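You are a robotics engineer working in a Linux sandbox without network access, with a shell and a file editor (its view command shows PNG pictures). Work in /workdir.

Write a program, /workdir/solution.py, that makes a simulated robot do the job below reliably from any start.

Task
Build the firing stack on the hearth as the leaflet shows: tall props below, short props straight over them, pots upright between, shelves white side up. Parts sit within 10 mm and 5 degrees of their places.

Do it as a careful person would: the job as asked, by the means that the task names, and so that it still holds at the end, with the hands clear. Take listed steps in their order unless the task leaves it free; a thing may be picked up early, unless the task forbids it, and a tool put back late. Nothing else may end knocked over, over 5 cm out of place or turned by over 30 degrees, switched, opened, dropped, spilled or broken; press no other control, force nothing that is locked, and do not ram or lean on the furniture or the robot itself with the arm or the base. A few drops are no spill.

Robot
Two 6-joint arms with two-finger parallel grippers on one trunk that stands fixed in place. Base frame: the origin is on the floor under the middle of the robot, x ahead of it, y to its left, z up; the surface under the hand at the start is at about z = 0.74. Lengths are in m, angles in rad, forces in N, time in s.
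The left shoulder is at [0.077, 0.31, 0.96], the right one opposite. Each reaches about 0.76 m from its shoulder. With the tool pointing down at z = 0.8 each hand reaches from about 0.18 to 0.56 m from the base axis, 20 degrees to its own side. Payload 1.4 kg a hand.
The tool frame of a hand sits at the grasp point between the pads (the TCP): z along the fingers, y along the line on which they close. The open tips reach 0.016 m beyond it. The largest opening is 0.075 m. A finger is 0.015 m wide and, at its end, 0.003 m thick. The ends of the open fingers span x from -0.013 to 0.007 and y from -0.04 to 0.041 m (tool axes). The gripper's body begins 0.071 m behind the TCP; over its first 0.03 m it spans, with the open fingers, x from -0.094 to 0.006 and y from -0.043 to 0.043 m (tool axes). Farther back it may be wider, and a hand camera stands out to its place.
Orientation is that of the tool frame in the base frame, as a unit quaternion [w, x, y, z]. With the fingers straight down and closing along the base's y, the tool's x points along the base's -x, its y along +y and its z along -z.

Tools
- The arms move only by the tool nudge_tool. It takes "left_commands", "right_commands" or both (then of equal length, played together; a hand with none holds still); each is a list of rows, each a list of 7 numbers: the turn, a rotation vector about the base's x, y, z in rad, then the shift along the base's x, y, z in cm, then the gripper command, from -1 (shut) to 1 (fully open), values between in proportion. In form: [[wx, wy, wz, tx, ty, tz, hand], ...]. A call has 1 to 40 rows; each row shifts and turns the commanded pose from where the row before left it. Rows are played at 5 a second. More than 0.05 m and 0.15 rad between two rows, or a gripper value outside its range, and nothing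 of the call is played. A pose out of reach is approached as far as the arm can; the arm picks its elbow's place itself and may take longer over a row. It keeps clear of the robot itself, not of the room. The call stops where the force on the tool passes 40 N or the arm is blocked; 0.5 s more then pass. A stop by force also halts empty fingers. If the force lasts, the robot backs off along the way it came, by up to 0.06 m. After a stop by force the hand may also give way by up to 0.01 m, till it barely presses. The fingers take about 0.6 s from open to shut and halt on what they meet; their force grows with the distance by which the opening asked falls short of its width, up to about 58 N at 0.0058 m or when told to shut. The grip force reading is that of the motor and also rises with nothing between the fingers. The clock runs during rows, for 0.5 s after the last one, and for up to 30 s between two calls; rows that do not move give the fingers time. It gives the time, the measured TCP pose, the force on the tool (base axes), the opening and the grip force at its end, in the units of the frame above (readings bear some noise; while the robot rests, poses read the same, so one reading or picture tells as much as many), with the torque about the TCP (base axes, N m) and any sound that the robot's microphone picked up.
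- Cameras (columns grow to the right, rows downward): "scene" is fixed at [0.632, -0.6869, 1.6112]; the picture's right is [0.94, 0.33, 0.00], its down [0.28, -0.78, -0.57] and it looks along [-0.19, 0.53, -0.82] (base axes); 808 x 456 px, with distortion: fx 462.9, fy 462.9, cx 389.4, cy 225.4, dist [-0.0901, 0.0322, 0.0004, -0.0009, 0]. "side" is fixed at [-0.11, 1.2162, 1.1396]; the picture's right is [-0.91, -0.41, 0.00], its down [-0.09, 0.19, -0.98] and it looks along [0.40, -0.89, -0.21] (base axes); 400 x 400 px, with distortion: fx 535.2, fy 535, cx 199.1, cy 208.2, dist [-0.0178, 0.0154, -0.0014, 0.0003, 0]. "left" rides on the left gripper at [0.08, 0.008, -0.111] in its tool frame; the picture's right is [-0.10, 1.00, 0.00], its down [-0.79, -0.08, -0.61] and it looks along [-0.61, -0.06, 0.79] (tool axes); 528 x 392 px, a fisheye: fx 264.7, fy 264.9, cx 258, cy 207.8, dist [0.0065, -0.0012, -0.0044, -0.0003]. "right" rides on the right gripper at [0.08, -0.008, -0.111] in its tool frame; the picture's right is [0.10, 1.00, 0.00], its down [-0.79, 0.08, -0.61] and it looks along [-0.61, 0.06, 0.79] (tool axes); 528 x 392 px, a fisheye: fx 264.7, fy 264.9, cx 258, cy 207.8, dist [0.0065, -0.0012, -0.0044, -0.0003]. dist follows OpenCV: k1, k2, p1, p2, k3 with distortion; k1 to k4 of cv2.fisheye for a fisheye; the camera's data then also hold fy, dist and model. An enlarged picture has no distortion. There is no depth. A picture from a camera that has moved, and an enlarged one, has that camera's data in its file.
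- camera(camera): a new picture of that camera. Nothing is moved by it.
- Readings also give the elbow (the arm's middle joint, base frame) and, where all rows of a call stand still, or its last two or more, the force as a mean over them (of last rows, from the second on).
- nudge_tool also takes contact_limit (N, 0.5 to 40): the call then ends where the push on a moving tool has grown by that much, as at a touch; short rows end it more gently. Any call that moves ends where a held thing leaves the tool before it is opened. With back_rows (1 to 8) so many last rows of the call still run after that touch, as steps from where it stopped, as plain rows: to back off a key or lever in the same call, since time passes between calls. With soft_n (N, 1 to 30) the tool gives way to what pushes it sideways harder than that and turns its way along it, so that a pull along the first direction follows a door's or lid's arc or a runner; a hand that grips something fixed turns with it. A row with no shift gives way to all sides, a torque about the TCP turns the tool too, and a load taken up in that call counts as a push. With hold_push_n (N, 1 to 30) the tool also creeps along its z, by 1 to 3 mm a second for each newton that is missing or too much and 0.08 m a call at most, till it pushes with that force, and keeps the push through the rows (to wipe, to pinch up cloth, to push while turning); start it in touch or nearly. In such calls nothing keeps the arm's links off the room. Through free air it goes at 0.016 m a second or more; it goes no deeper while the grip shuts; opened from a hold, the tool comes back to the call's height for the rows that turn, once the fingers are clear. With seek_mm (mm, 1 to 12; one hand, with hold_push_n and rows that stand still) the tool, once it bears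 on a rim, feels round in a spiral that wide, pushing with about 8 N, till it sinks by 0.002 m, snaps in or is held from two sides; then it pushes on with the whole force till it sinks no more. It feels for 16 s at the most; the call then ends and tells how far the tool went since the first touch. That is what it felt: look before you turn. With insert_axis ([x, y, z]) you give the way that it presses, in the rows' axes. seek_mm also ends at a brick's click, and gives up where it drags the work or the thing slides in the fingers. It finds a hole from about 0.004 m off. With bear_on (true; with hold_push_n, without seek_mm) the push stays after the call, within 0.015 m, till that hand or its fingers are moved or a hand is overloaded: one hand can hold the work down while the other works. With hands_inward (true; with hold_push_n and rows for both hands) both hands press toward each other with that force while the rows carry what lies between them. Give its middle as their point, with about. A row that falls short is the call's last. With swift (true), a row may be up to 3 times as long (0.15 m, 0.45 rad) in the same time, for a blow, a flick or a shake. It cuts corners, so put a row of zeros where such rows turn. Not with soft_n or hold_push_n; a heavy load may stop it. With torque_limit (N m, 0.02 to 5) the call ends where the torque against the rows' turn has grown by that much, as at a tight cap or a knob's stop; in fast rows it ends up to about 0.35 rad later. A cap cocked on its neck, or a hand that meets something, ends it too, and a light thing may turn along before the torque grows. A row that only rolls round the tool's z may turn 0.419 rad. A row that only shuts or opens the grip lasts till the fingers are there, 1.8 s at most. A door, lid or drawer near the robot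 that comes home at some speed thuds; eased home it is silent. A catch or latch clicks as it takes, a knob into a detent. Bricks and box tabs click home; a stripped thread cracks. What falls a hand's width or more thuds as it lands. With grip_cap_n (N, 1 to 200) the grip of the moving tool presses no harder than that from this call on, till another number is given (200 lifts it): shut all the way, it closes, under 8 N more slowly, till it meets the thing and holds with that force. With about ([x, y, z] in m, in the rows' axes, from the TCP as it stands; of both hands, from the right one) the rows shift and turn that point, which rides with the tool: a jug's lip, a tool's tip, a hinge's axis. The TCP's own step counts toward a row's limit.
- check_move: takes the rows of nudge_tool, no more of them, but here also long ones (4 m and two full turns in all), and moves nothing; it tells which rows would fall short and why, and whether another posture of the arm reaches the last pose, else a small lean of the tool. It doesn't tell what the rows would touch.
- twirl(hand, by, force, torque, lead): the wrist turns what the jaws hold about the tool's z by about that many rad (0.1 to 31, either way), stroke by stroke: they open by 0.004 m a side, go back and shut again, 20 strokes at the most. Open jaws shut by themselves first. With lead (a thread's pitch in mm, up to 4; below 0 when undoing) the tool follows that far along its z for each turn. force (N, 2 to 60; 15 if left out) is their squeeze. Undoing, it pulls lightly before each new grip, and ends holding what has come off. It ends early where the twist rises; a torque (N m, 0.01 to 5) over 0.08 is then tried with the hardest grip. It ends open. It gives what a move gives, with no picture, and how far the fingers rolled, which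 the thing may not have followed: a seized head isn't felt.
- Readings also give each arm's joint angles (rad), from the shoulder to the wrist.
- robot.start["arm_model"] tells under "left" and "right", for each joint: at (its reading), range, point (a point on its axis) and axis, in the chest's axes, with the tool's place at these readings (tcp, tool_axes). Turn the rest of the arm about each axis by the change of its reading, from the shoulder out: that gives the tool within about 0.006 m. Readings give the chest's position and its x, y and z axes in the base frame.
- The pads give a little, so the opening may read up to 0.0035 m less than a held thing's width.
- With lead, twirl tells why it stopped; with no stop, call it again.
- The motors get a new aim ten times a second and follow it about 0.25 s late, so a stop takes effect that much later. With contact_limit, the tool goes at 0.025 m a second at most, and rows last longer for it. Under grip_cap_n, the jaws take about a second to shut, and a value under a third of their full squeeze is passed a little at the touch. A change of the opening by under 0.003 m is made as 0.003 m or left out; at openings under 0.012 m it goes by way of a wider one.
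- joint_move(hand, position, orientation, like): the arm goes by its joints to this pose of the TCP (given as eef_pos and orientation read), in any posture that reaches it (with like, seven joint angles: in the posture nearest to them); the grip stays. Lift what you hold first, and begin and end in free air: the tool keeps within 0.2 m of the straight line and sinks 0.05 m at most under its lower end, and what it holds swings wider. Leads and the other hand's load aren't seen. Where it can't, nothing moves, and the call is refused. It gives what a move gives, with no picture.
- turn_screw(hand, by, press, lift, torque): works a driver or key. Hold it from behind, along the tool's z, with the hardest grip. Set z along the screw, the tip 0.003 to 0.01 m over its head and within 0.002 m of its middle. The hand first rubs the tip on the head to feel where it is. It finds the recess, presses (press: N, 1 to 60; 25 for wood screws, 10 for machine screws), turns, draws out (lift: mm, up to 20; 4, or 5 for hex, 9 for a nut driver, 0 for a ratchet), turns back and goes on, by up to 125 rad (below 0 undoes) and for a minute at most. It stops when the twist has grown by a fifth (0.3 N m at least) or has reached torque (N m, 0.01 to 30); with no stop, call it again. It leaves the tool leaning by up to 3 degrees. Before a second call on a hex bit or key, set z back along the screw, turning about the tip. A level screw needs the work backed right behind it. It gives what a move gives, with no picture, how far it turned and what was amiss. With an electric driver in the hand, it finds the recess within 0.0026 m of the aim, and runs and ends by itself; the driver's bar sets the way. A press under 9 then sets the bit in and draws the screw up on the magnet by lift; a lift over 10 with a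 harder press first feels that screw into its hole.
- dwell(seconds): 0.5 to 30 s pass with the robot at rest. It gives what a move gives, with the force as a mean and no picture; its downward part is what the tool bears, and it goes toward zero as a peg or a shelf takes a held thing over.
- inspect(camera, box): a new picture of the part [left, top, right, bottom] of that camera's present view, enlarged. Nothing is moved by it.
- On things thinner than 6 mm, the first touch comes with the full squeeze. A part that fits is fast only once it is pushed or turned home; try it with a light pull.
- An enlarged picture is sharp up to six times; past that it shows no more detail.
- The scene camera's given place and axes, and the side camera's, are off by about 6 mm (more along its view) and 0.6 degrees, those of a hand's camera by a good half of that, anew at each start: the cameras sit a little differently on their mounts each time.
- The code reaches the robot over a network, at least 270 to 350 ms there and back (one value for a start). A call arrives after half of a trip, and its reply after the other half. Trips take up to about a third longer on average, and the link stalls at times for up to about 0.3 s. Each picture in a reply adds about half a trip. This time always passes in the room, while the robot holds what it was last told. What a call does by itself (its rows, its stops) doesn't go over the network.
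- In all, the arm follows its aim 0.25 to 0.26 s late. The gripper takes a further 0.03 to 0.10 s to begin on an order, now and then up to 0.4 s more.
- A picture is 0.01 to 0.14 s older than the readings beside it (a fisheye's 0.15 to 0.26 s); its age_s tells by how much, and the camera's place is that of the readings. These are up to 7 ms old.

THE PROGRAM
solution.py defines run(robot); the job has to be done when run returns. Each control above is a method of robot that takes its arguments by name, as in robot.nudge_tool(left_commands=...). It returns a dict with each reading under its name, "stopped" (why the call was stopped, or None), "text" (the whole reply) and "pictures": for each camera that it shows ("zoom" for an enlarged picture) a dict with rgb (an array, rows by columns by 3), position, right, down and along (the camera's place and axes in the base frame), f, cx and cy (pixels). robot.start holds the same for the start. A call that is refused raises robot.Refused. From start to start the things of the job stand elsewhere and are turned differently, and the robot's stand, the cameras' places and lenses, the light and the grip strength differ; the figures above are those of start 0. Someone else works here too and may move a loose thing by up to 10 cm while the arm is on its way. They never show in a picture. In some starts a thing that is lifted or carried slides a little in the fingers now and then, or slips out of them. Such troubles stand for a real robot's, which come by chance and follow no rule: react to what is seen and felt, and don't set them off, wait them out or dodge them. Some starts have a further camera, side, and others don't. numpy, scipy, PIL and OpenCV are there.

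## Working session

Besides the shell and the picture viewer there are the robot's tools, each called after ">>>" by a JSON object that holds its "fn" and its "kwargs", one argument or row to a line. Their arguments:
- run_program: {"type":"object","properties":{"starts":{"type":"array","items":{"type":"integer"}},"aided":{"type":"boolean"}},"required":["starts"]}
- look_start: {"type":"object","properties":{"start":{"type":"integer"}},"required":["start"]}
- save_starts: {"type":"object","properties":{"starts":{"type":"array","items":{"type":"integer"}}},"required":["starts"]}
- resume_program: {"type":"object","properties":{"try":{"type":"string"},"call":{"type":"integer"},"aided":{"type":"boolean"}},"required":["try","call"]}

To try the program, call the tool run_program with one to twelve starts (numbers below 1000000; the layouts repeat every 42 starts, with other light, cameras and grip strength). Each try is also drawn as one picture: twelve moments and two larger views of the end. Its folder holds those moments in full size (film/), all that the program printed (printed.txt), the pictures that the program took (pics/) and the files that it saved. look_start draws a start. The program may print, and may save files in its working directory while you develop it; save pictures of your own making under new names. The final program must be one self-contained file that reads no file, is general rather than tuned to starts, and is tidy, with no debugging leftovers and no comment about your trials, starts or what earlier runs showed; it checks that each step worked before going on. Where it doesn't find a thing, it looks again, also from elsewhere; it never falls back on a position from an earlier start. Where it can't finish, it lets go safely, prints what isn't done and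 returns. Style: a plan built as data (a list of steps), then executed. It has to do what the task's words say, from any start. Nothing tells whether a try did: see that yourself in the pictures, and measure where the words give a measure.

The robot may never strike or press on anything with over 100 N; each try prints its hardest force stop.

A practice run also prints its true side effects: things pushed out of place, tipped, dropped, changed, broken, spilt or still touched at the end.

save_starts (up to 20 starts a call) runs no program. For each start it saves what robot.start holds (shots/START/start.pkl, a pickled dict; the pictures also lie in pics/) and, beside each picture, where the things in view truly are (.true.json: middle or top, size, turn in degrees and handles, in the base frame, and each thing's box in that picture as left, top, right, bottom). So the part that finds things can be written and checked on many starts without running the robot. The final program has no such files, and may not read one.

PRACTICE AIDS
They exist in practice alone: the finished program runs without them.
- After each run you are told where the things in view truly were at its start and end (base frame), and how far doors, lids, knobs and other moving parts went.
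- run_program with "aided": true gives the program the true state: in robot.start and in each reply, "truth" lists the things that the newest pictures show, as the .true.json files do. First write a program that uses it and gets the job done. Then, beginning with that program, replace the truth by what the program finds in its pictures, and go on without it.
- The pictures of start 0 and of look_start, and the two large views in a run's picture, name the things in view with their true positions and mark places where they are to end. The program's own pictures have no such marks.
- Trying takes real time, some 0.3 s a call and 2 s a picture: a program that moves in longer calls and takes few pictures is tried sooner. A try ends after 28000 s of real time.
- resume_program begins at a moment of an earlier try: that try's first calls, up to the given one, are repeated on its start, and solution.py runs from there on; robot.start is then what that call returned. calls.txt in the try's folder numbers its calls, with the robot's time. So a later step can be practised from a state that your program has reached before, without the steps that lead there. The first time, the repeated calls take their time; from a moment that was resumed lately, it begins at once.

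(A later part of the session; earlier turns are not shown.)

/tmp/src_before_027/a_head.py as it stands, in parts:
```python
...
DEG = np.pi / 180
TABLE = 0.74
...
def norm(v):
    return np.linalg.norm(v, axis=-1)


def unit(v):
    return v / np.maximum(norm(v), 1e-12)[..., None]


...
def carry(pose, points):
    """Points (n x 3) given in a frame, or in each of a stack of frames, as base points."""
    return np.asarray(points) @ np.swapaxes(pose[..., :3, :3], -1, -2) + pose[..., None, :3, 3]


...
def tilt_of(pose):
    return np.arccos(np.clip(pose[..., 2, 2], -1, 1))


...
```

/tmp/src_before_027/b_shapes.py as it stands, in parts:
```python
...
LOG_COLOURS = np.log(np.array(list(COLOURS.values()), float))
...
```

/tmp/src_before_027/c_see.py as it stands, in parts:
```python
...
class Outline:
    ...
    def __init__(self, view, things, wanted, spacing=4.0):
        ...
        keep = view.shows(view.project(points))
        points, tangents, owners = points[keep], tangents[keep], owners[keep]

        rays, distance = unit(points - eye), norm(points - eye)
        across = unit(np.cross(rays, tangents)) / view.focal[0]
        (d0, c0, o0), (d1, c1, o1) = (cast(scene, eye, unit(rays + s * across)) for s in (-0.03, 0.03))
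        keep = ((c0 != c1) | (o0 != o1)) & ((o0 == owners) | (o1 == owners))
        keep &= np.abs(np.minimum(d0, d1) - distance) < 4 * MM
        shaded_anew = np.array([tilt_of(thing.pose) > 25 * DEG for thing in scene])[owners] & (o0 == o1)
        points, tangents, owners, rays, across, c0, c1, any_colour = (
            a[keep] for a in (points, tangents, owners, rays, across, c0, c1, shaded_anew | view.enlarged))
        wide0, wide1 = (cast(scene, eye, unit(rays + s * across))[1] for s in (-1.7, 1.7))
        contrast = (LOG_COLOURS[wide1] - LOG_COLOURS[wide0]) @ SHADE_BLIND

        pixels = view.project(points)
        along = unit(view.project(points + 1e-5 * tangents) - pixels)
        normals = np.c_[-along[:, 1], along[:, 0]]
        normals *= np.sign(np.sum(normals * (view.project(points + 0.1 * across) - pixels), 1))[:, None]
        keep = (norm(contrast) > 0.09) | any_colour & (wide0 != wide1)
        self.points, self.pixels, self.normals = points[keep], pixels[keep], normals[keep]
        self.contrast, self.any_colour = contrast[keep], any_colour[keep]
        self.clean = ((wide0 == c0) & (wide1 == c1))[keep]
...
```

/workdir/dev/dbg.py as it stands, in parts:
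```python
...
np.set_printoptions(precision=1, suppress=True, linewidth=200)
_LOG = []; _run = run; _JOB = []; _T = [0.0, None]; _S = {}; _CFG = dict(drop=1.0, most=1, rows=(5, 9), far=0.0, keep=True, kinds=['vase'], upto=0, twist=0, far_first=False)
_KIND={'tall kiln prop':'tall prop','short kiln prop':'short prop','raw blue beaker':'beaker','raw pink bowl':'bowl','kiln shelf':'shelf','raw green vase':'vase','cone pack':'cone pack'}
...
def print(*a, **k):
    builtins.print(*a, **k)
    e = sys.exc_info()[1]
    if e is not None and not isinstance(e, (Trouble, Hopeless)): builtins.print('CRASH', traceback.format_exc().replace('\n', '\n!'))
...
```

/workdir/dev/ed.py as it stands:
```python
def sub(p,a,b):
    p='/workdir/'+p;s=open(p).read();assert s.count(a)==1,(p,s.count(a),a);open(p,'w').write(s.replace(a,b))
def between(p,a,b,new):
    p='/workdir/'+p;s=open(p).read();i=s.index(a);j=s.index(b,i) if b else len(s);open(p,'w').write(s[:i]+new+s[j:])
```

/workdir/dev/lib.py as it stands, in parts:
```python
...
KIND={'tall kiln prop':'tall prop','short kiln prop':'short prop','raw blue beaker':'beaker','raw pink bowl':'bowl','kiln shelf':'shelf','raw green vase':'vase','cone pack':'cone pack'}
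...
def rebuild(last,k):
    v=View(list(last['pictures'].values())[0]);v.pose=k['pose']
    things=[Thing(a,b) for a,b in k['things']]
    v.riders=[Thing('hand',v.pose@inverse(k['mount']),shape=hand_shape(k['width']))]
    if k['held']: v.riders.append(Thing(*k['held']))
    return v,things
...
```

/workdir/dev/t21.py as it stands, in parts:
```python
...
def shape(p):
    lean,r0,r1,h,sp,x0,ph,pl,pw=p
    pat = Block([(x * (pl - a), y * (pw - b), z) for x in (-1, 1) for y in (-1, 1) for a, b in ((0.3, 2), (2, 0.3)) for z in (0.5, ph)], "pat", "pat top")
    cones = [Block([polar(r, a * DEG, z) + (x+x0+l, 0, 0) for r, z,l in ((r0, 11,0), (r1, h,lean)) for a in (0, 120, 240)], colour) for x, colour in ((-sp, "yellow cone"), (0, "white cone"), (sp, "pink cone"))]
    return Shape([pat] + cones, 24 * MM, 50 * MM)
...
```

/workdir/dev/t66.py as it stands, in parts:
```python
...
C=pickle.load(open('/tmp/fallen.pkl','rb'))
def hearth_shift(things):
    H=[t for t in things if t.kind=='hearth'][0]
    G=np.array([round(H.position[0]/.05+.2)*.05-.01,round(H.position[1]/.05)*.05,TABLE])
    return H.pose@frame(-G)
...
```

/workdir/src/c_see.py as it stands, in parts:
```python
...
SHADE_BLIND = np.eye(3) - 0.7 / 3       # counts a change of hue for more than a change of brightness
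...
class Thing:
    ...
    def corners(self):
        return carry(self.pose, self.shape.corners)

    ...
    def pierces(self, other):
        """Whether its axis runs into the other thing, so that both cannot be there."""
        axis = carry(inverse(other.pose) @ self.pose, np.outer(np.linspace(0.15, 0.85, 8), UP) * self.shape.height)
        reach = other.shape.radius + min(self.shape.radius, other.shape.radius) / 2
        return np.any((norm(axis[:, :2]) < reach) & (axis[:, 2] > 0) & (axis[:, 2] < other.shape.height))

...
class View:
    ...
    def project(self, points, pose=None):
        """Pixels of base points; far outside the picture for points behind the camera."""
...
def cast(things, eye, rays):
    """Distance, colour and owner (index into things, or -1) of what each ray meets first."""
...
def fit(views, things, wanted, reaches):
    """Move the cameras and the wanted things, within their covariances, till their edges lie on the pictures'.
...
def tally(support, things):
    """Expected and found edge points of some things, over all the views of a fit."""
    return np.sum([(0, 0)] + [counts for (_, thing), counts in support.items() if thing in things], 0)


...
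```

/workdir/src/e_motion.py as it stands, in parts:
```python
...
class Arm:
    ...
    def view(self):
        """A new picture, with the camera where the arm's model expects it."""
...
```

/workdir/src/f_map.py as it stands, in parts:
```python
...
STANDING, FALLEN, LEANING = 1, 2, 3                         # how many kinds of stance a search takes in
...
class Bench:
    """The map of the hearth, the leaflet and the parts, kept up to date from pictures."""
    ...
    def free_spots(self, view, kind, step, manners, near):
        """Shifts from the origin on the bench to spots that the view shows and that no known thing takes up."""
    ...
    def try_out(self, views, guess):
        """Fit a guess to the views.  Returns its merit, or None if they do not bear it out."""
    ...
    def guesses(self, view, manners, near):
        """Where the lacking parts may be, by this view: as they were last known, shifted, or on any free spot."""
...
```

```bash
cd /workdir && cp /tmp/src_before_027/c_see.py src/c_see.py && python3 - <<'E'
import sys; sys.path.insert(0,'dev')
from ed import sub
sub('src/c_see.py','''        shaded_anew = np.array([tilt_of(thing.pose) > 25 * DEG for thing in scene])[owners] & (o0 == o1)
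        points, tangents, owners, rays, across, c0, c1, any_colour = (
            a[keep] for a in (points, tangents, owners, rays, across, c0, c1, shaded_anew | view.enlarged))
        wide0, wide1 = (cast(scene, eye, unit(rays + s * across))[1] for s in (-1.7, 1.7))
        contrast = (LOG_COLOURS[wide1] - LOG_COLOURS[wide0]) @ SHADE_BLIND
''','''        points, tangents, owners, rays, across, c0, c1, o0, o1 = (
            a[keep] for a in (points, tangents, owners, rays, across, c0, c1, o0, o1))
        # A part that has tipped over turns its side to the light, and its own faces may be shaded in any way.
        tipped = np.array([thing.kind != "hand" and tilt_of(thing.pose) > 25 * DEG for thing in scene] + [False])
        light, any_colour = 0.35 * tipped[:, None], tipped[owners] & (o0 == o1) | view.enlarged
        wide0, wide1 = (cast(scene, eye, unit(rays + s * across))[1] for s in (-1.7, 1.7))
        contrast = (LOG_COLOURS[wide1] + light[o1] - LOG_COLOURS[wide0] - light[o0]) @ SHADE_BLIND
''')
E
cd dev; export OMP_NUM_THREADS=1 OPENBLAS_NUM_THREADS=1; (timeout 560 python3 t66.py 0 2 > /tmp/a0.out & timeout 560 python3 t66.py 1 2 > /tmp/a1.out; wait); sort -n /tmp/a0.out /tmp/a1.out | tee /tmp/new.out
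```

```text
0 017_start15 beaker 87 view0 err 1.6 tilt 86 [157 141] 0.90 col 0.92 cpu 14
1 017_start15 beaker 87 view0 err 1.2 tilt 87 [289 241] 0.83 col 1.00 cpu 13
2 017_start16 short prop 90 view0 err 1.5 tilt 89 [135 119] 0.88 col 1.00 cpu 11
3 017_start16 tall prop 90 view0 err 1.2 tilt 90 [228 200] 0.88 col 1.00 cpu 11
4 017_start16 beaker 87 view0 err 2.9 tilt 87 [227 197] 0.87 col 1.00 cpu 13
5 017_start17 short prop 90 view0 err 0.5 tilt 90 [179 164] 0.92 col 1.00 cpu 12
6 017_start17 short prop 90 view0 err 0.9 tilt 92 [168 164] 0.98 col 1.00 cpu 12
7 017_start18 tall prop 90 view0 err 1.0 tilt 89 [162 141] 0.87 col 1.00 cpu 10
8 017_start18 tall prop 90 view0 err 1.2 tilt 90 [228 208] 0.91 col 1.00 cpu 10
9 019_start20 beaker 87 view0 err 1.4 tilt 89 [157 120] 0.76 col 1.00 cpu 9
10 019_start20 beaker 87 view0 err 2.7 tilt 90 [158 141] 0.89 col 1.00 cpu 9
11 019_start21 tall prop 90 view0 err 0.8 tilt 89 [222 185] 0.83 col 1.00 cpu 10
12 019_start22 beaker 87 view0 err 1.3 tilt 88 [161 158] 0.98 col 1.00 cpu 11
13 019_start22 beaker 87 view0 err 1.6 tilt 88 [149 139] 0.93 col 1.00 cpu 9
14 019_start23 short prop 90 view0 err 1.1 tilt 92 [178 166] 0.93 col 1.00 cpu 11
15 019_start23 short prop 90 view0 err 1.8 tilt 90 [191 147] 0.77 col 1.00 cpu 11
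16 020_start20 beaker 88 NOT FOUND cpu 38
17 020_start20 beaker 87 view0 err 5.6 tilt 91 [342 199] 0.58 col 1.00 cpu 11
18 020_start20 beaker 87 view0 err 1.1 tilt 87 [269 230] 0.86 col 1.00 cpu 11
19 020_start25 beaker 88 view0 err 0.7 tilt 88 [317 270] 0.85 col 1.00 cpu 11
20 020_start25 beaker 88 view0 err 0.7 tilt 88 [315 270] 0.86 col 1.00 cpu 11
21 020_start26 beaker 86 view0 err 0.5 tilt 86 [219 195] 0.89 col 1.00 cpu 13
22 020_start26 beaker 86 view0 err 0.8 tilt 87 [262 231] 0.88 col 1.00 cpu 12
23 020_start28 beaker 87 view0 err 1.4 tilt 89 [176 176] 1.00 col 1.00 cpu 12
24 020_start28 beaker 87 view0 err 1.5 tilt 89 [239 220] 0.92 col 1.00 cpu 12
25 026_start62 beaker 87 view0 err 1.7 tilt 89 [241 221] 0.92 col 1.00 cpu 11
26 027_start55 vase 96 view0 err 1.3 tilt 93 [168 150] 0.89 col 1.00 cpu 12
27 027_start55 vase 96 view0 err 2.1 tilt 94 [182 127] 0.70 col 1.00 cpu 11
28 027_start55 vase 96 NOT FOUND cpu 39
29 027_start55 vase 96 view0 err 0.6 tilt 95 [192 166] 0.86 col 1.00 cpu 11
30 027_start55 vase 96 view0 err 1.5 tilt 96 [206 177] 0.86 col 1.00 cpu 14
31 027_start55 vase 96 view0 err 0.8 tilt 94 [213 182] 0.85 col 1.00 cpu 14
32 027_start55 vase 96 view1 err 1.7 tilt 96 [94 83] 0.88 col 1.00 cpu 18
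33 027_start55 vase 96 view0 err 2.4 tilt 96 [215 185] 0.86 col 1.00 cpu 15
34 027_start56 vase 96 view0 err 3.7 tilt 93 [202 161] 0.80 col 1.00 cpu 15
35 027_start56 vase 96 view0 err 4.1 tilt 96 [209 160] 0.77 col 1.00 cpu 16
36 027_start56 vase 96 view1 err 5.3 tilt 84 [143  95] 0.66 col 0.98 cpu 25
37 027_start56 vase 96 view1 err 6.0 tilt 94 [89 85] 0.96 col 1.00 cpu 21
```

```bash
cd /workdir/dev && cat > t68.py <<'E'
from t66 import *
for i in map(int,sys.argv[1:]):
    run,o,g=C[i];kind=KIND[o['name']]
    V=[rebuild(c,k) for c,k in g];views=[v for v,_ in V];things=V[-1][1]
    b=Bench();b.things=things;b.hearth=[t for t in things if t.kind=='hearth'][0]
    m=carry(hearth_shift(things),[o['centre']])[0]
    print(i,m,[(t.kind,round(norm(t.middle-m)*1e3)) for t in things if norm(t.middle-m)<.08])
    b.lacking=lambda:[kind]
    for first in views:
        vs=[first]+[v for v in views if v is not first]
        sp=b.free_spots(first,kind,.004,LEANING,m+(0.03,0.02,0));print('nearest spot',norm(sp[:,:2]-m[:2]).min()*1e3, first.project([m]))
        for q in b.guesses(first,LEANING,m+(0.03,0.02,0)):
            d0=norm(q.middle-m);t0=tilt_of(q.pose)
            if d0<.025:
                r=b.try_out(vs,q);print(f'  {d0*1e3:.0f} t{t0/DEG:.0f} -> {norm(q.middle-m)*1e3:.1f} t{tilt_of(q.pose)/DEG:.0f}',r,tally(fit(vs,things+[q],[q],[2])[0],[q]),f'{(q.corners[:,2].min()-TABLE)*1e3:.1f}')
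E
python3 t68.py 16 28
```

```text
16 [ 0.3923 -0.2143  0.76  ] []
nearest spot 1.9870403409055992 [[264.2738 114.8816]]
  2 t87 -> 1.3 t89 158 [174 168] -1.7
  18 t150 -> 3.8 t147 None [169  75] -16.4
  8 t68 -> 1.4 t89 152 [172 165] -1.6
  20 t150 -> 21.8 t144 None [157  40] 3.9
  17 t68 -> 18.5 t67 None [282  84] -1.4
  15 t115 -> 4.1 t106 None [246 146] -8.5
  16 t115 -> 17.8 t95 None [226  68] 3.7
nearest spot 1.9870403409055992 [[248.0248 121.3327]]
  12 t180 -> 3.7 t156 None [172  90] -15.6
  3 t87 -> 1.3 t88 156 [177 171] -1.7
  9 t87 -> 18.8 t108 None [191  57] -19.6
  14 t115 -> 1.3 t89 153 [175 167] -1.6
  10 t68 -> 1.3 t88 152 [172 166] -1.7
nearest spot 1.9870403409055992 [[236.0689 110.4635]]
  2 t87 -> 1.3 t89 153 [176 169] -1.7
  18 t87 -> 19.3 t95 None [218  66] -6.3
  8 t68 -> 1.4 t89 155 [175 168] -1.7
  17 t150 -> 4.1 t142 None [174  80] -14.3
  22 t150 -> 21.2 t139 None [184  42] 1.5
28 [ 0.2961 -0.2085  0.76  ] []
nearest spot 1.2197774773085794 [[249.4184  43.1235]]
  14 t96 -> 13.4 t96 None [209  67] 5.8
  9 t96 -> 10.2 t96 None [207  34] 0.9
  18 t180 -> 14.5 t179 None [148  32] -2.7
  15 t115 -> 12.1 t98 None [203  69] 5.8
  15 t150 -> 12.0 t150 None [169  41] -6.1
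  22 t150 -> 22.9 t156 None [149  42] 4.8
  16 t68 -> 15.3 t75 None [240  86] 3.7
nearest spot 1.2197774773085794 [[291.7613  58.9426]]
  4 t96 -> 3.9 t97 None [194  84] -3.9
  7 t96 -> 8.6 t104 None [178  40] -6.9
  16 t180 -> 11.9 t173 None [139  36] -7.8
  18 t96 -> 17.9 t94 None [212  36] 4.4
  14 t96 -> 13.8 t98 None [212  39] 5.5
  13 t150 -> 8.8 t126 None [180  63] 0.4
  19 t150 -> 18.2 t154 None [148  40] -3.1
  9 t68 -> 3.6 t95 None [201  81] -4.1
  5 t115 -> 3.9 t105 None [186  93] -4.2
nearest spot 1.2197774773085794 [[317.2494 121.9619]]
  6 t96 -> 8.1 t108 None [189  74] 2.5
  21 t96 -> 18.7 t99 None [214  34] 7.2
  10 t96 -> 9.0 t80 None [229  56] -9.8
  7 t96 -> 7.1 t109 None [197  38] 2.4
  9 t115 -> 7.7 t109 None [182  68] 1.8
```

```bash
cd /workdir && python3 - <<'E'
import sys; sys.path.insert(0,'dev')
from ed import sub
sub('src/c_see.py','reach = other.shape.radius + min(self.shape.radius, other.shape.radius) / 2','reach = other.shape.radius + self.stands * min(self.shape.radius, other.shape.radius) / 2')
sub('dev/dbg.py',"dict(drop=1.0, most=1, rows=(5, 9), far=0.0, keep=True, kinds=['vase'],","dict(drop=0.6, most=3, rows=(7, 11), far=0.0, keep=True, kinds=['vase', 'bowl', 'cone pack'],")
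E
cd dev; python3 t66.py 16 100; cd ..; dev/build.sh dev/dbg.py
```

```text
16 020_start20 beaker 88 view0 err 1.3 tilt 89 [176 169] 0.96 col 1.00 cpu 12
2048 solution.py
```

>>> {"fn": "run_program", "kwargs": {
  "starts": [55,56,59,60,61,64],
  "aided": true
}}

```text
start 55: the program ran to its end; ended at 1102 s after 580 calls; force stops 0; side effects: none; picture: runs/028_start55/film.png
truly, at the start (base frame, m): tall kiln prop middle [0.31, 0.089, 0.777], turned 57.0 degrees; raw blue beaker middle [0.301, -0.326, 0.77], turned 175.0 degrees; tall kiln prop middle [0.32, 0.257, 0.777], turned 167.0 degrees; raw blue beaker middle [0.345, -0.159, 0.77], turned 7.0 degrees; tall kiln prop middle [0.292, 0.374, 0.777], turned -93.0 degrees; raw blue beaker middle [0.522, -0.442, 0.77], turned -46.0 degrees; kiln shelf middle [0.448, 0.244, 0.759], turned -95.0 degrees; short kiln prop middle [0.278, 0.192, 0.762], turned -134.0 degrees; raw pink bowl middle [0.372, 0.414, 0.756], turned -64.0 degrees; short kiln prop middle [0.345, -0.032, 0.762], turned -37.0 degrees; raw pink bowl middle [0.455, 0.413, 0.756], turned -146.0 degrees; short kiln prop middle [0.28, 0.018, 0.762], turned -22.0 degrees; raw pink bowl middle [0.664, -0.28, 0.756], turned 0.0 degrees; kiln shelf middle [0.499, -0.146, 0.759], turned -67.0 degrees; raw green vase middle [0.445, -0.302, 0.771], turned -159.0 degrees; cone pack middle [0.588, 0.245, 0.765], turned 26.0 degrees
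truly, at the end (base frame, m): tall kiln prop middle [0.493, 0.05, 0.817], turned 56.0 degrees; raw blue beaker middle [0.385, 0.052, 0.81], turned -38.0 degrees; tall kiln prop middle [0.413, 0.096, 0.817], turned 157.0 degrees; raw blue beaker middle [0.468, 0.097, 0.81], turned 37.0 degrees; tall kiln prop middle [0.412, 0.003, 0.817], turned 175.0 degrees; raw blue beaker middle [0.467, 0.003, 0.81], turned 3.0 degrees; kiln shelf middle [0.439, 0.048, 0.86], turned -116.0 degrees; short kiln prop middle [0.413, 0.097, 0.887], turned -115.0 degrees; raw pink bowl middle [0.384, 0.052, 0.881], turned -164.0 degrees; short kiln prop middle [0.493, 0.048, 0.887], turned -37.0 degrees; raw pink bowl middle [0.465, 0.097, 0.881], turned 166.0 degrees; short kiln prop middle [0.413, 0.005, 0.887], turned -3.0 degrees; raw pink bowl middle [0.468, 0.004, 0.881], turned 20.0 degrees; kiln shelf middle [0.437, 0.049, 0.915], turned -48.0 degrees; raw green vase middle [0.439, -0.005, 0.951], turned -120.0 degrees; cone pack middle [0.439, 0.104, 0.945], turned 0.0 degrees
END calls 580 pics 169 filled 16 cpu 130

start 56: the program ran to its end; ended at 1454 s after 597 calls; force stops 0; side effects: none; picture: runs/028_start56/film.png
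truly, at the start (base frame, m): tall kiln prop middle [0.413, 0.107, 0.777], turned -88.0 degrees; raw blue beaker middle [0.411, 0.039, 0.77], turned -129.0 degrees; tall kiln prop middle [0.462, 0.249, 0.777], turned -96.0 degrees; raw blue beaker middle [0.4, -0.362, 0.77], turned -104.0 degrees; tall kiln prop middle [0.455, 0.311, 0.777], turned 33.0 degrees; raw blue beaker middle [0.435, -0.475, 0.77], turned -87.0 degrees; kiln shelf middle [0.601, 0.18, 0.759], turned -65.0 degrees; short kiln prop middle [0.38, 0.18, 0.762], turned -117.0 degrees; raw pink bowl middle [0.373, 0.474, 0.756], turned 179.0 degrees; short kiln prop middle [0.396, -0.082, 0.762], turned 137.0 degrees; raw pink bowl middle [0.657, 0.38, 0.756], turned 27.0 degrees; short kiln prop middle [0.403, -0.133, 0.762], turned 129.0 degrees; raw pink bowl middle [0.671, -0.47, 0.756], turned -104.0 degrees; kiln shelf middle [0.57, -0.23, 0.759], turned -107.0 degrees; raw green vase middle [0.521, -0.405, 0.771], turned -134.0 degrees; cone pack middle [0.49, 0.422, 0.765], turned -32.0 degrees
truly, at the end (base frame, m): tall kiln prop middle [0.513, -0.048, 0.817], turned -129.0 degrees; raw blue beaker middle [0.569, 0.047, 0.81], turned -119.0 degrees; tall kiln prop middle [0.513, 0.046, 0.817], turned -116.0 degrees; tall kiln prop middle [0.594, -0.001, 0.817], turned 3.0 degrees; raw blue beaker middle [0.567, -0.045, 0.81], turned -37.0 degrees; kiln shelf middle [0.601, 0.18, 0.759], turned -65.0 degrees; short kiln prop middle [0.512, 0.047, 0.887], turned -130.0 degrees; raw pink bowl middle [0.44, 0.431, 0.756], turned -90.0 degrees; short kiln prop middle [0.596, -0.001, 0.887], turned 160.0 degrees; raw pink bowl middle [0.566, 0.046, 0.881], turned 7.0 degrees; short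 kiln prop middle [0.514, -0.047, 0.887], turned 129.0 degrees; raw pink bowl middle [0.569, -0.048, 0.881], turned -99.0 degrees; kiln shelf middle [0.539, 0.002, 0.86], turned -96.0 degrees; raw green vase middle [0.521, -0.405, 0.771], turned -134.0 degrees; cone pack middle [0.49, 0.422, 0.765], turned -32.0 degrees
END calls 597 pics 178 filled 12 cpu 354

start 59: the program ran to its end; ended at 1406 s after 679 calls; force stops 0; side effects: none; picture: runs/028_start59/film.png
truly, at the start (base frame, m): tall kiln prop middle [0.355, 0.03, 0.777], turned -26.0 degrees; raw blue beaker middle [0.57, -0.539, 0.77], turned 171.0 degrees; tall kiln prop middle [0.334, 0.159, 0.777], turned -116.0 degrees; raw blue beaker middle [0.372, -0.359, 0.77], turned 46.0 degrees; tall kiln prop middle [0.392, 0.197, 0.777], turned -64.0 degrees; raw blue beaker middle [0.562, -0.409, 0.77], turned -174.0 degrees; kiln shelf middle [0.535, 0.146, 0.759], turned -107.0 degrees; short kiln prop middle [0.342, -0.018, 0.762], turned -82.0 degrees; raw pink bowl middle [0.363, 0.364, 0.756], turned 40.0 degrees; short kiln prop middle [0.35, -0.09, 0.762], turned 53.0 degrees; raw pink bowl middle [0.496, 0.405, 0.756], turned -20.0 degrees; short kiln prop middle [0.371, -0.189, 0.762], turned -79.0 degrees; raw pink bowl middle [0.47, -0.579, 0.756], turned 31.0 degrees; kiln shelf middle [0.527, -0.24, 0.759], turned -83.0 degrees; raw green vase middle [0.406, -0.455, 0.771], turned -163.0 degrees; cone pack middle [0.661, 0.346, 0.765], turned -142.0 degrees
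truly, at the end (base frame, m): tall kiln prop middle [0.463, -0.097, 0.817], turned -56.0 degrees; raw blue beaker middle [0.518, -0.003, 0.81], turned -149.0 degrees; tall kiln prop middle [0.544, -0.051, 0.817], turned -146.0 degrees; raw blue beaker middle [0.517, -0.096, 0.81], turned 87.0 degrees; tall kiln prop middle [0.462, -0.003, 0.817], turned -84.0 degrees; raw blue beaker middle [0.435, -0.049, 0.81], turned -89.0 degrees; kiln shelf middle [0.489, -0.051, 0.915], turned -117.0 degrees; short kiln prop middle [0.463, -0.005, 0.887], turned -112.0 degrees; raw pink bowl middle [0.517, -0.003, 0.881], turned 10.0 degrees; short kiln prop middle [0.543, -0.051, 0.887], turned 63.0 degrees; raw pink bowl middle [0.518, -0.098, 0.881], turned -33.0 degrees; short kiln prop middle [0.461, -0.096, 0.887], turned -69.0 degrees; raw pink bowl middle [0.435, -0.05, 0.881], turned 152.0 degrees; kiln shelf middle [0.488, -0.048, 0.86], turned -73.0 degrees; raw green vase middle [0.49, -0.104, 0.951], turned -124.0 degrees; cone pack middle [0.491, 0.003, 0.945], turned 0.0 degrees
END calls 679 pics 195 filled 16 cpu 194

start 60: the program ran to its end; ended at 1758 s after 870 calls; force stops 0; side effects: none; picture: runs/028_start60/film.png
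truly, at the start (base frame, m): tall kiln prop middle [0.333, 0.105, 0.777], turned -1.0 degrees; raw blue beaker middle [0.271, 0.078, 0.77], turned -159.0 degrees; tall kiln prop middle [0.325, 0.253, 0.777], turned 10.0 degrees; raw blue beaker middle [0.4, -0.342, 0.77], turned 141.0 degrees; tall kiln prop middle [0.314, 0.334, 0.777], turned 26.0 degrees; raw blue beaker middle [0.342, -0.211, 0.77], turned -95.0 degrees; kiln shelf middle [0.492, 0.243, 0.759], turned -107.0 degrees; short kiln prop middle [0.316, 0.179, 0.762], turned 125.0 degrees; raw pink bowl middle [0.618, 0.458, 0.756], turned 141.0 degrees; short kiln prop middle [0.306, -0.013, 0.762], turned -119.0 degrees; raw pink bowl middle [0.643, 0.347, 0.756], turned 148.0 degrees; short kiln prop middle [0.4, -0.184, 0.762], turned -75.0 degrees; raw pink bowl middle [0.377, -0.12, 0.756], turned -136.0 degrees; kiln shelf middle [0.532, -0.148, 0.759], turned -82.0 degrees; raw green vase middle [0.511, -0.398, 0.771], turned 104.0 degrees; cone pack middle [0.448, 0.528, 0.765], turned 6.0 degrees
truly, at the end (base frame, m): tall kiln prop middle [0.412, 0.097, 0.817], turned -1.0 degrees; raw blue beaker middle [0.466, 0.097, 0.81], turned -119.0 degrees; tall kiln prop middle [0.493, 0.05, 0.817], turned 20.0 degrees; raw blue beaker middle [0.466, 0.002, 0.81], turned 171.0 degrees; tall kiln prop middle [0.412, 0.003, 0.817], turned -54.0 degrees; raw blue beaker middle [0.386, 0.05, 0.81], turned -35.0 degrees; kiln shelf middle [0.44, 0.048, 0.86], turned -131.0 degrees; short kiln prop middle [0.412, 0.098, 0.887], turned 135.0 degrees; raw pink bowl middle [0.384, 0.05, 0.881], turned 31.0 degrees; short kiln prop middle [0.494, 0.052, 0.887], turned -89.0 degrees; raw pink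 bowl middle [0.466, 0.096, 0.881], turned 157.0 degrees; short kiln prop middle [0.411, 0.003, 0.887], turned -54.0 degrees; raw pink bowl middle [0.466, 0.004, 0.881], turned -146.0 degrees; kiln shelf middle [0.438, 0.049, 0.915], turned -72.0 degrees; raw green vase middle [0.44, -0.005, 0.951], turned 152.0 degrees; cone pack middle [0.44, 0.104, 0.945], turned 1.0 degrees
END calls 870 pics 244 filled 16 cpu 264

start 61: the program ran to its end; ended at 1441 s after 583 calls; force stops 0; side effects: none; picture: runs/028_start61/film.png
truly, at the start (base frame, m): tall kiln prop middle [0.382, 0.133, 0.777], turned -83.0 degrees; raw blue beaker middle [0.363, 0.039, 0.77], turned -72.0 degrees; tall kiln prop middle [0.424, 0.227, 0.777], turned -70.0 degrees; raw blue beaker middle [0.384, -0.223, 0.77], turned 0.0 degrees; tall kiln prop middle [0.358, 0.288, 0.777], turned -72.0 degrees; raw blue beaker middle [0.719, -0.248, 0.77], turned 155.0 degrees; kiln shelf middle [0.567, 0.248, 0.759], turned -65.0 degrees; short kiln prop middle [0.338, 0.184, 0.762], turned -56.0 degrees; raw pink bowl middle [0.513, 0.5, 0.756], turned -49.0 degrees; short kiln prop middle [0.434, -0.066, 0.762], turned -94.0 degrees; raw pink bowl middle [0.532, 0.414, 0.756], turned -164.0 degrees; short kiln prop middle [0.417, -0.141, 0.762], turned 68.0 degrees; raw pink bowl middle [0.63, 0.052, 0.756], turned 160.0 degrees; kiln shelf middle [0.546, -0.203, 0.759], turned -102.0 degrees; raw green vase middle [0.47, -0.44, 0.771], turned -16.0 degrees; cone pack middle [0.367, 0.418, 0.765], turned 90.0 degrees
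truly, at the end (base frame, m): tall kiln prop middle [0.543, 0.05, 0.817], turned -72.0 degrees; raw blue beaker middle [0.519, 0.096, 0.81], turned -102.0 degrees; tall kiln prop middle [0.462, 0.096, 0.817], turned -90.0 degrees; raw blue beaker middle [0.434, 0.051, 0.81], turned 81.0 degrees; tall kiln prop middle [0.462, 0.003, 0.817], turned -111.0 degrees; raw blue beaker middle [0.517, 0.005, 0.81], turned 156.0 degrees; kiln shelf middle [0.488, 0.05, 0.86], turned -84.0 degrees; short kiln prop middle [0.463, 0.096, 0.887], turned -65.0 degrees; raw pink bowl middle [0.516, 0.097, 0.881], turned -98.0 degrees; short kiln prop middle [0.464, 0.004, 0.887], turned -113.0 degrees; raw pink bowl middle [0.481, 0.391, 0.756], turned 33.0 degrees; short kiln prop middle [0.544, 0.05, 0.887], turned 89.0 degrees; raw pink bowl middle [0.517, 0.003, 0.881], turned 86.0 degrees; kiln shelf middle [0.338, -0.158, 0.745], turned -92.0 degrees; raw green vase middle [0.47, -0.44, 0.771], turned -16.0 degrees; cone pack middle [0.367, 0.418, 0.765], turned 90.0 degrees
END calls 583 pics 185 filled 12 cpu 381

start 64: the program ran to its end; ended at 1488 s after 756 calls; force stops 0; side effects: none; picture: runs/028_start64/film.png
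truly, at the start (base frame, m): tall kiln prop middle [0.325, 0.152, 0.777], turned -106.0 degrees; raw blue beaker middle [0.356, -0.192, 0.77], turned 61.0 degrees; tall kiln prop middle [0.403, 0.158, 0.777], turned -88.0 degrees; raw blue beaker middle [0.568, -0.051, 0.77], turned -13.0 degrees; tall kiln prop middle [0.364, 0.283, 0.777], turned -125.0 degrees; raw blue beaker middle [0.329, -0.281, 0.77], turned 17.0 degrees; kiln shelf middle [0.514, 0.311, 0.759], turned -100.0 degrees; short kiln prop middle [0.373, 0.221, 0.762], turned 10.0 degrees; raw pink bowl middle [0.372, 0.409, 0.756], turned 79.0 degrees; short kiln prop middle [0.352, 0.01, 0.762], turned -24.0 degrees; raw pink bowl middle [0.7, 0.378, 0.756], turned 25.0 degrees; short kiln prop middle [0.375, -0.123, 0.762], turned -96.0 degrees; raw pink bowl middle [0.549, -0.42, 0.756], turned 37.0 degrees; kiln shelf middle [0.505, -0.175, 0.759], turned -90.0 degrees; raw green vase middle [0.647, -0.241, 0.771], turned 12.0 degrees; cone pack middle [0.319, 0.222, 0.765], turned -16.0 degrees
truly, at the end (base frame, m): tall kiln prop middle [0.464, 0.003, 0.817], turned -86.0 degrees; raw blue beaker middle [0.518, 0.097, 0.81], turned 101.0 degrees; tall kiln prop middle [0.544, 0.049, 0.817], turned -78.0 degrees; raw blue beaker middle [0.435, 0.05, 0.81], turned 128.0 degrees; tall kiln prop middle [0.463, 0.096, 0.817], turned -165.0 degrees; kiln shelf middle [0.49, 0.049, 0.86], turned -119.0 degrees; short kiln prop middle [0.463, 0.096, 0.887], turned -20.0 degrees; raw pink bowl middle [0.519, 0.097, 0.881], turned 14.0 degrees; short kiln prop middle [0.544, 0.05, 0.887], turned -64.0 degrees; raw pink bowl middle [0.435, 0.052, 0.881], turned -126.0 degrees; short kiln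 prop middle [0.463, 0.003, 0.887], turned -85.0 degrees; raw pink bowl middle [0.519, 0.003, 0.881], turned 77.0 degrees; kiln shelf middle [0.49, 0.05, 0.915], turned -80.0 degrees; raw green vase middle [0.489, -0.003, 0.951], turned 42.0 degrees; cone pack middle [0.487, 0.105, 0.945], turned 0.0 degrees; shelf rest middle [0.514, 0.312, 0.747], turned -100.0 degrees
END calls 756 pics 205 filled 16 cpu 185
```

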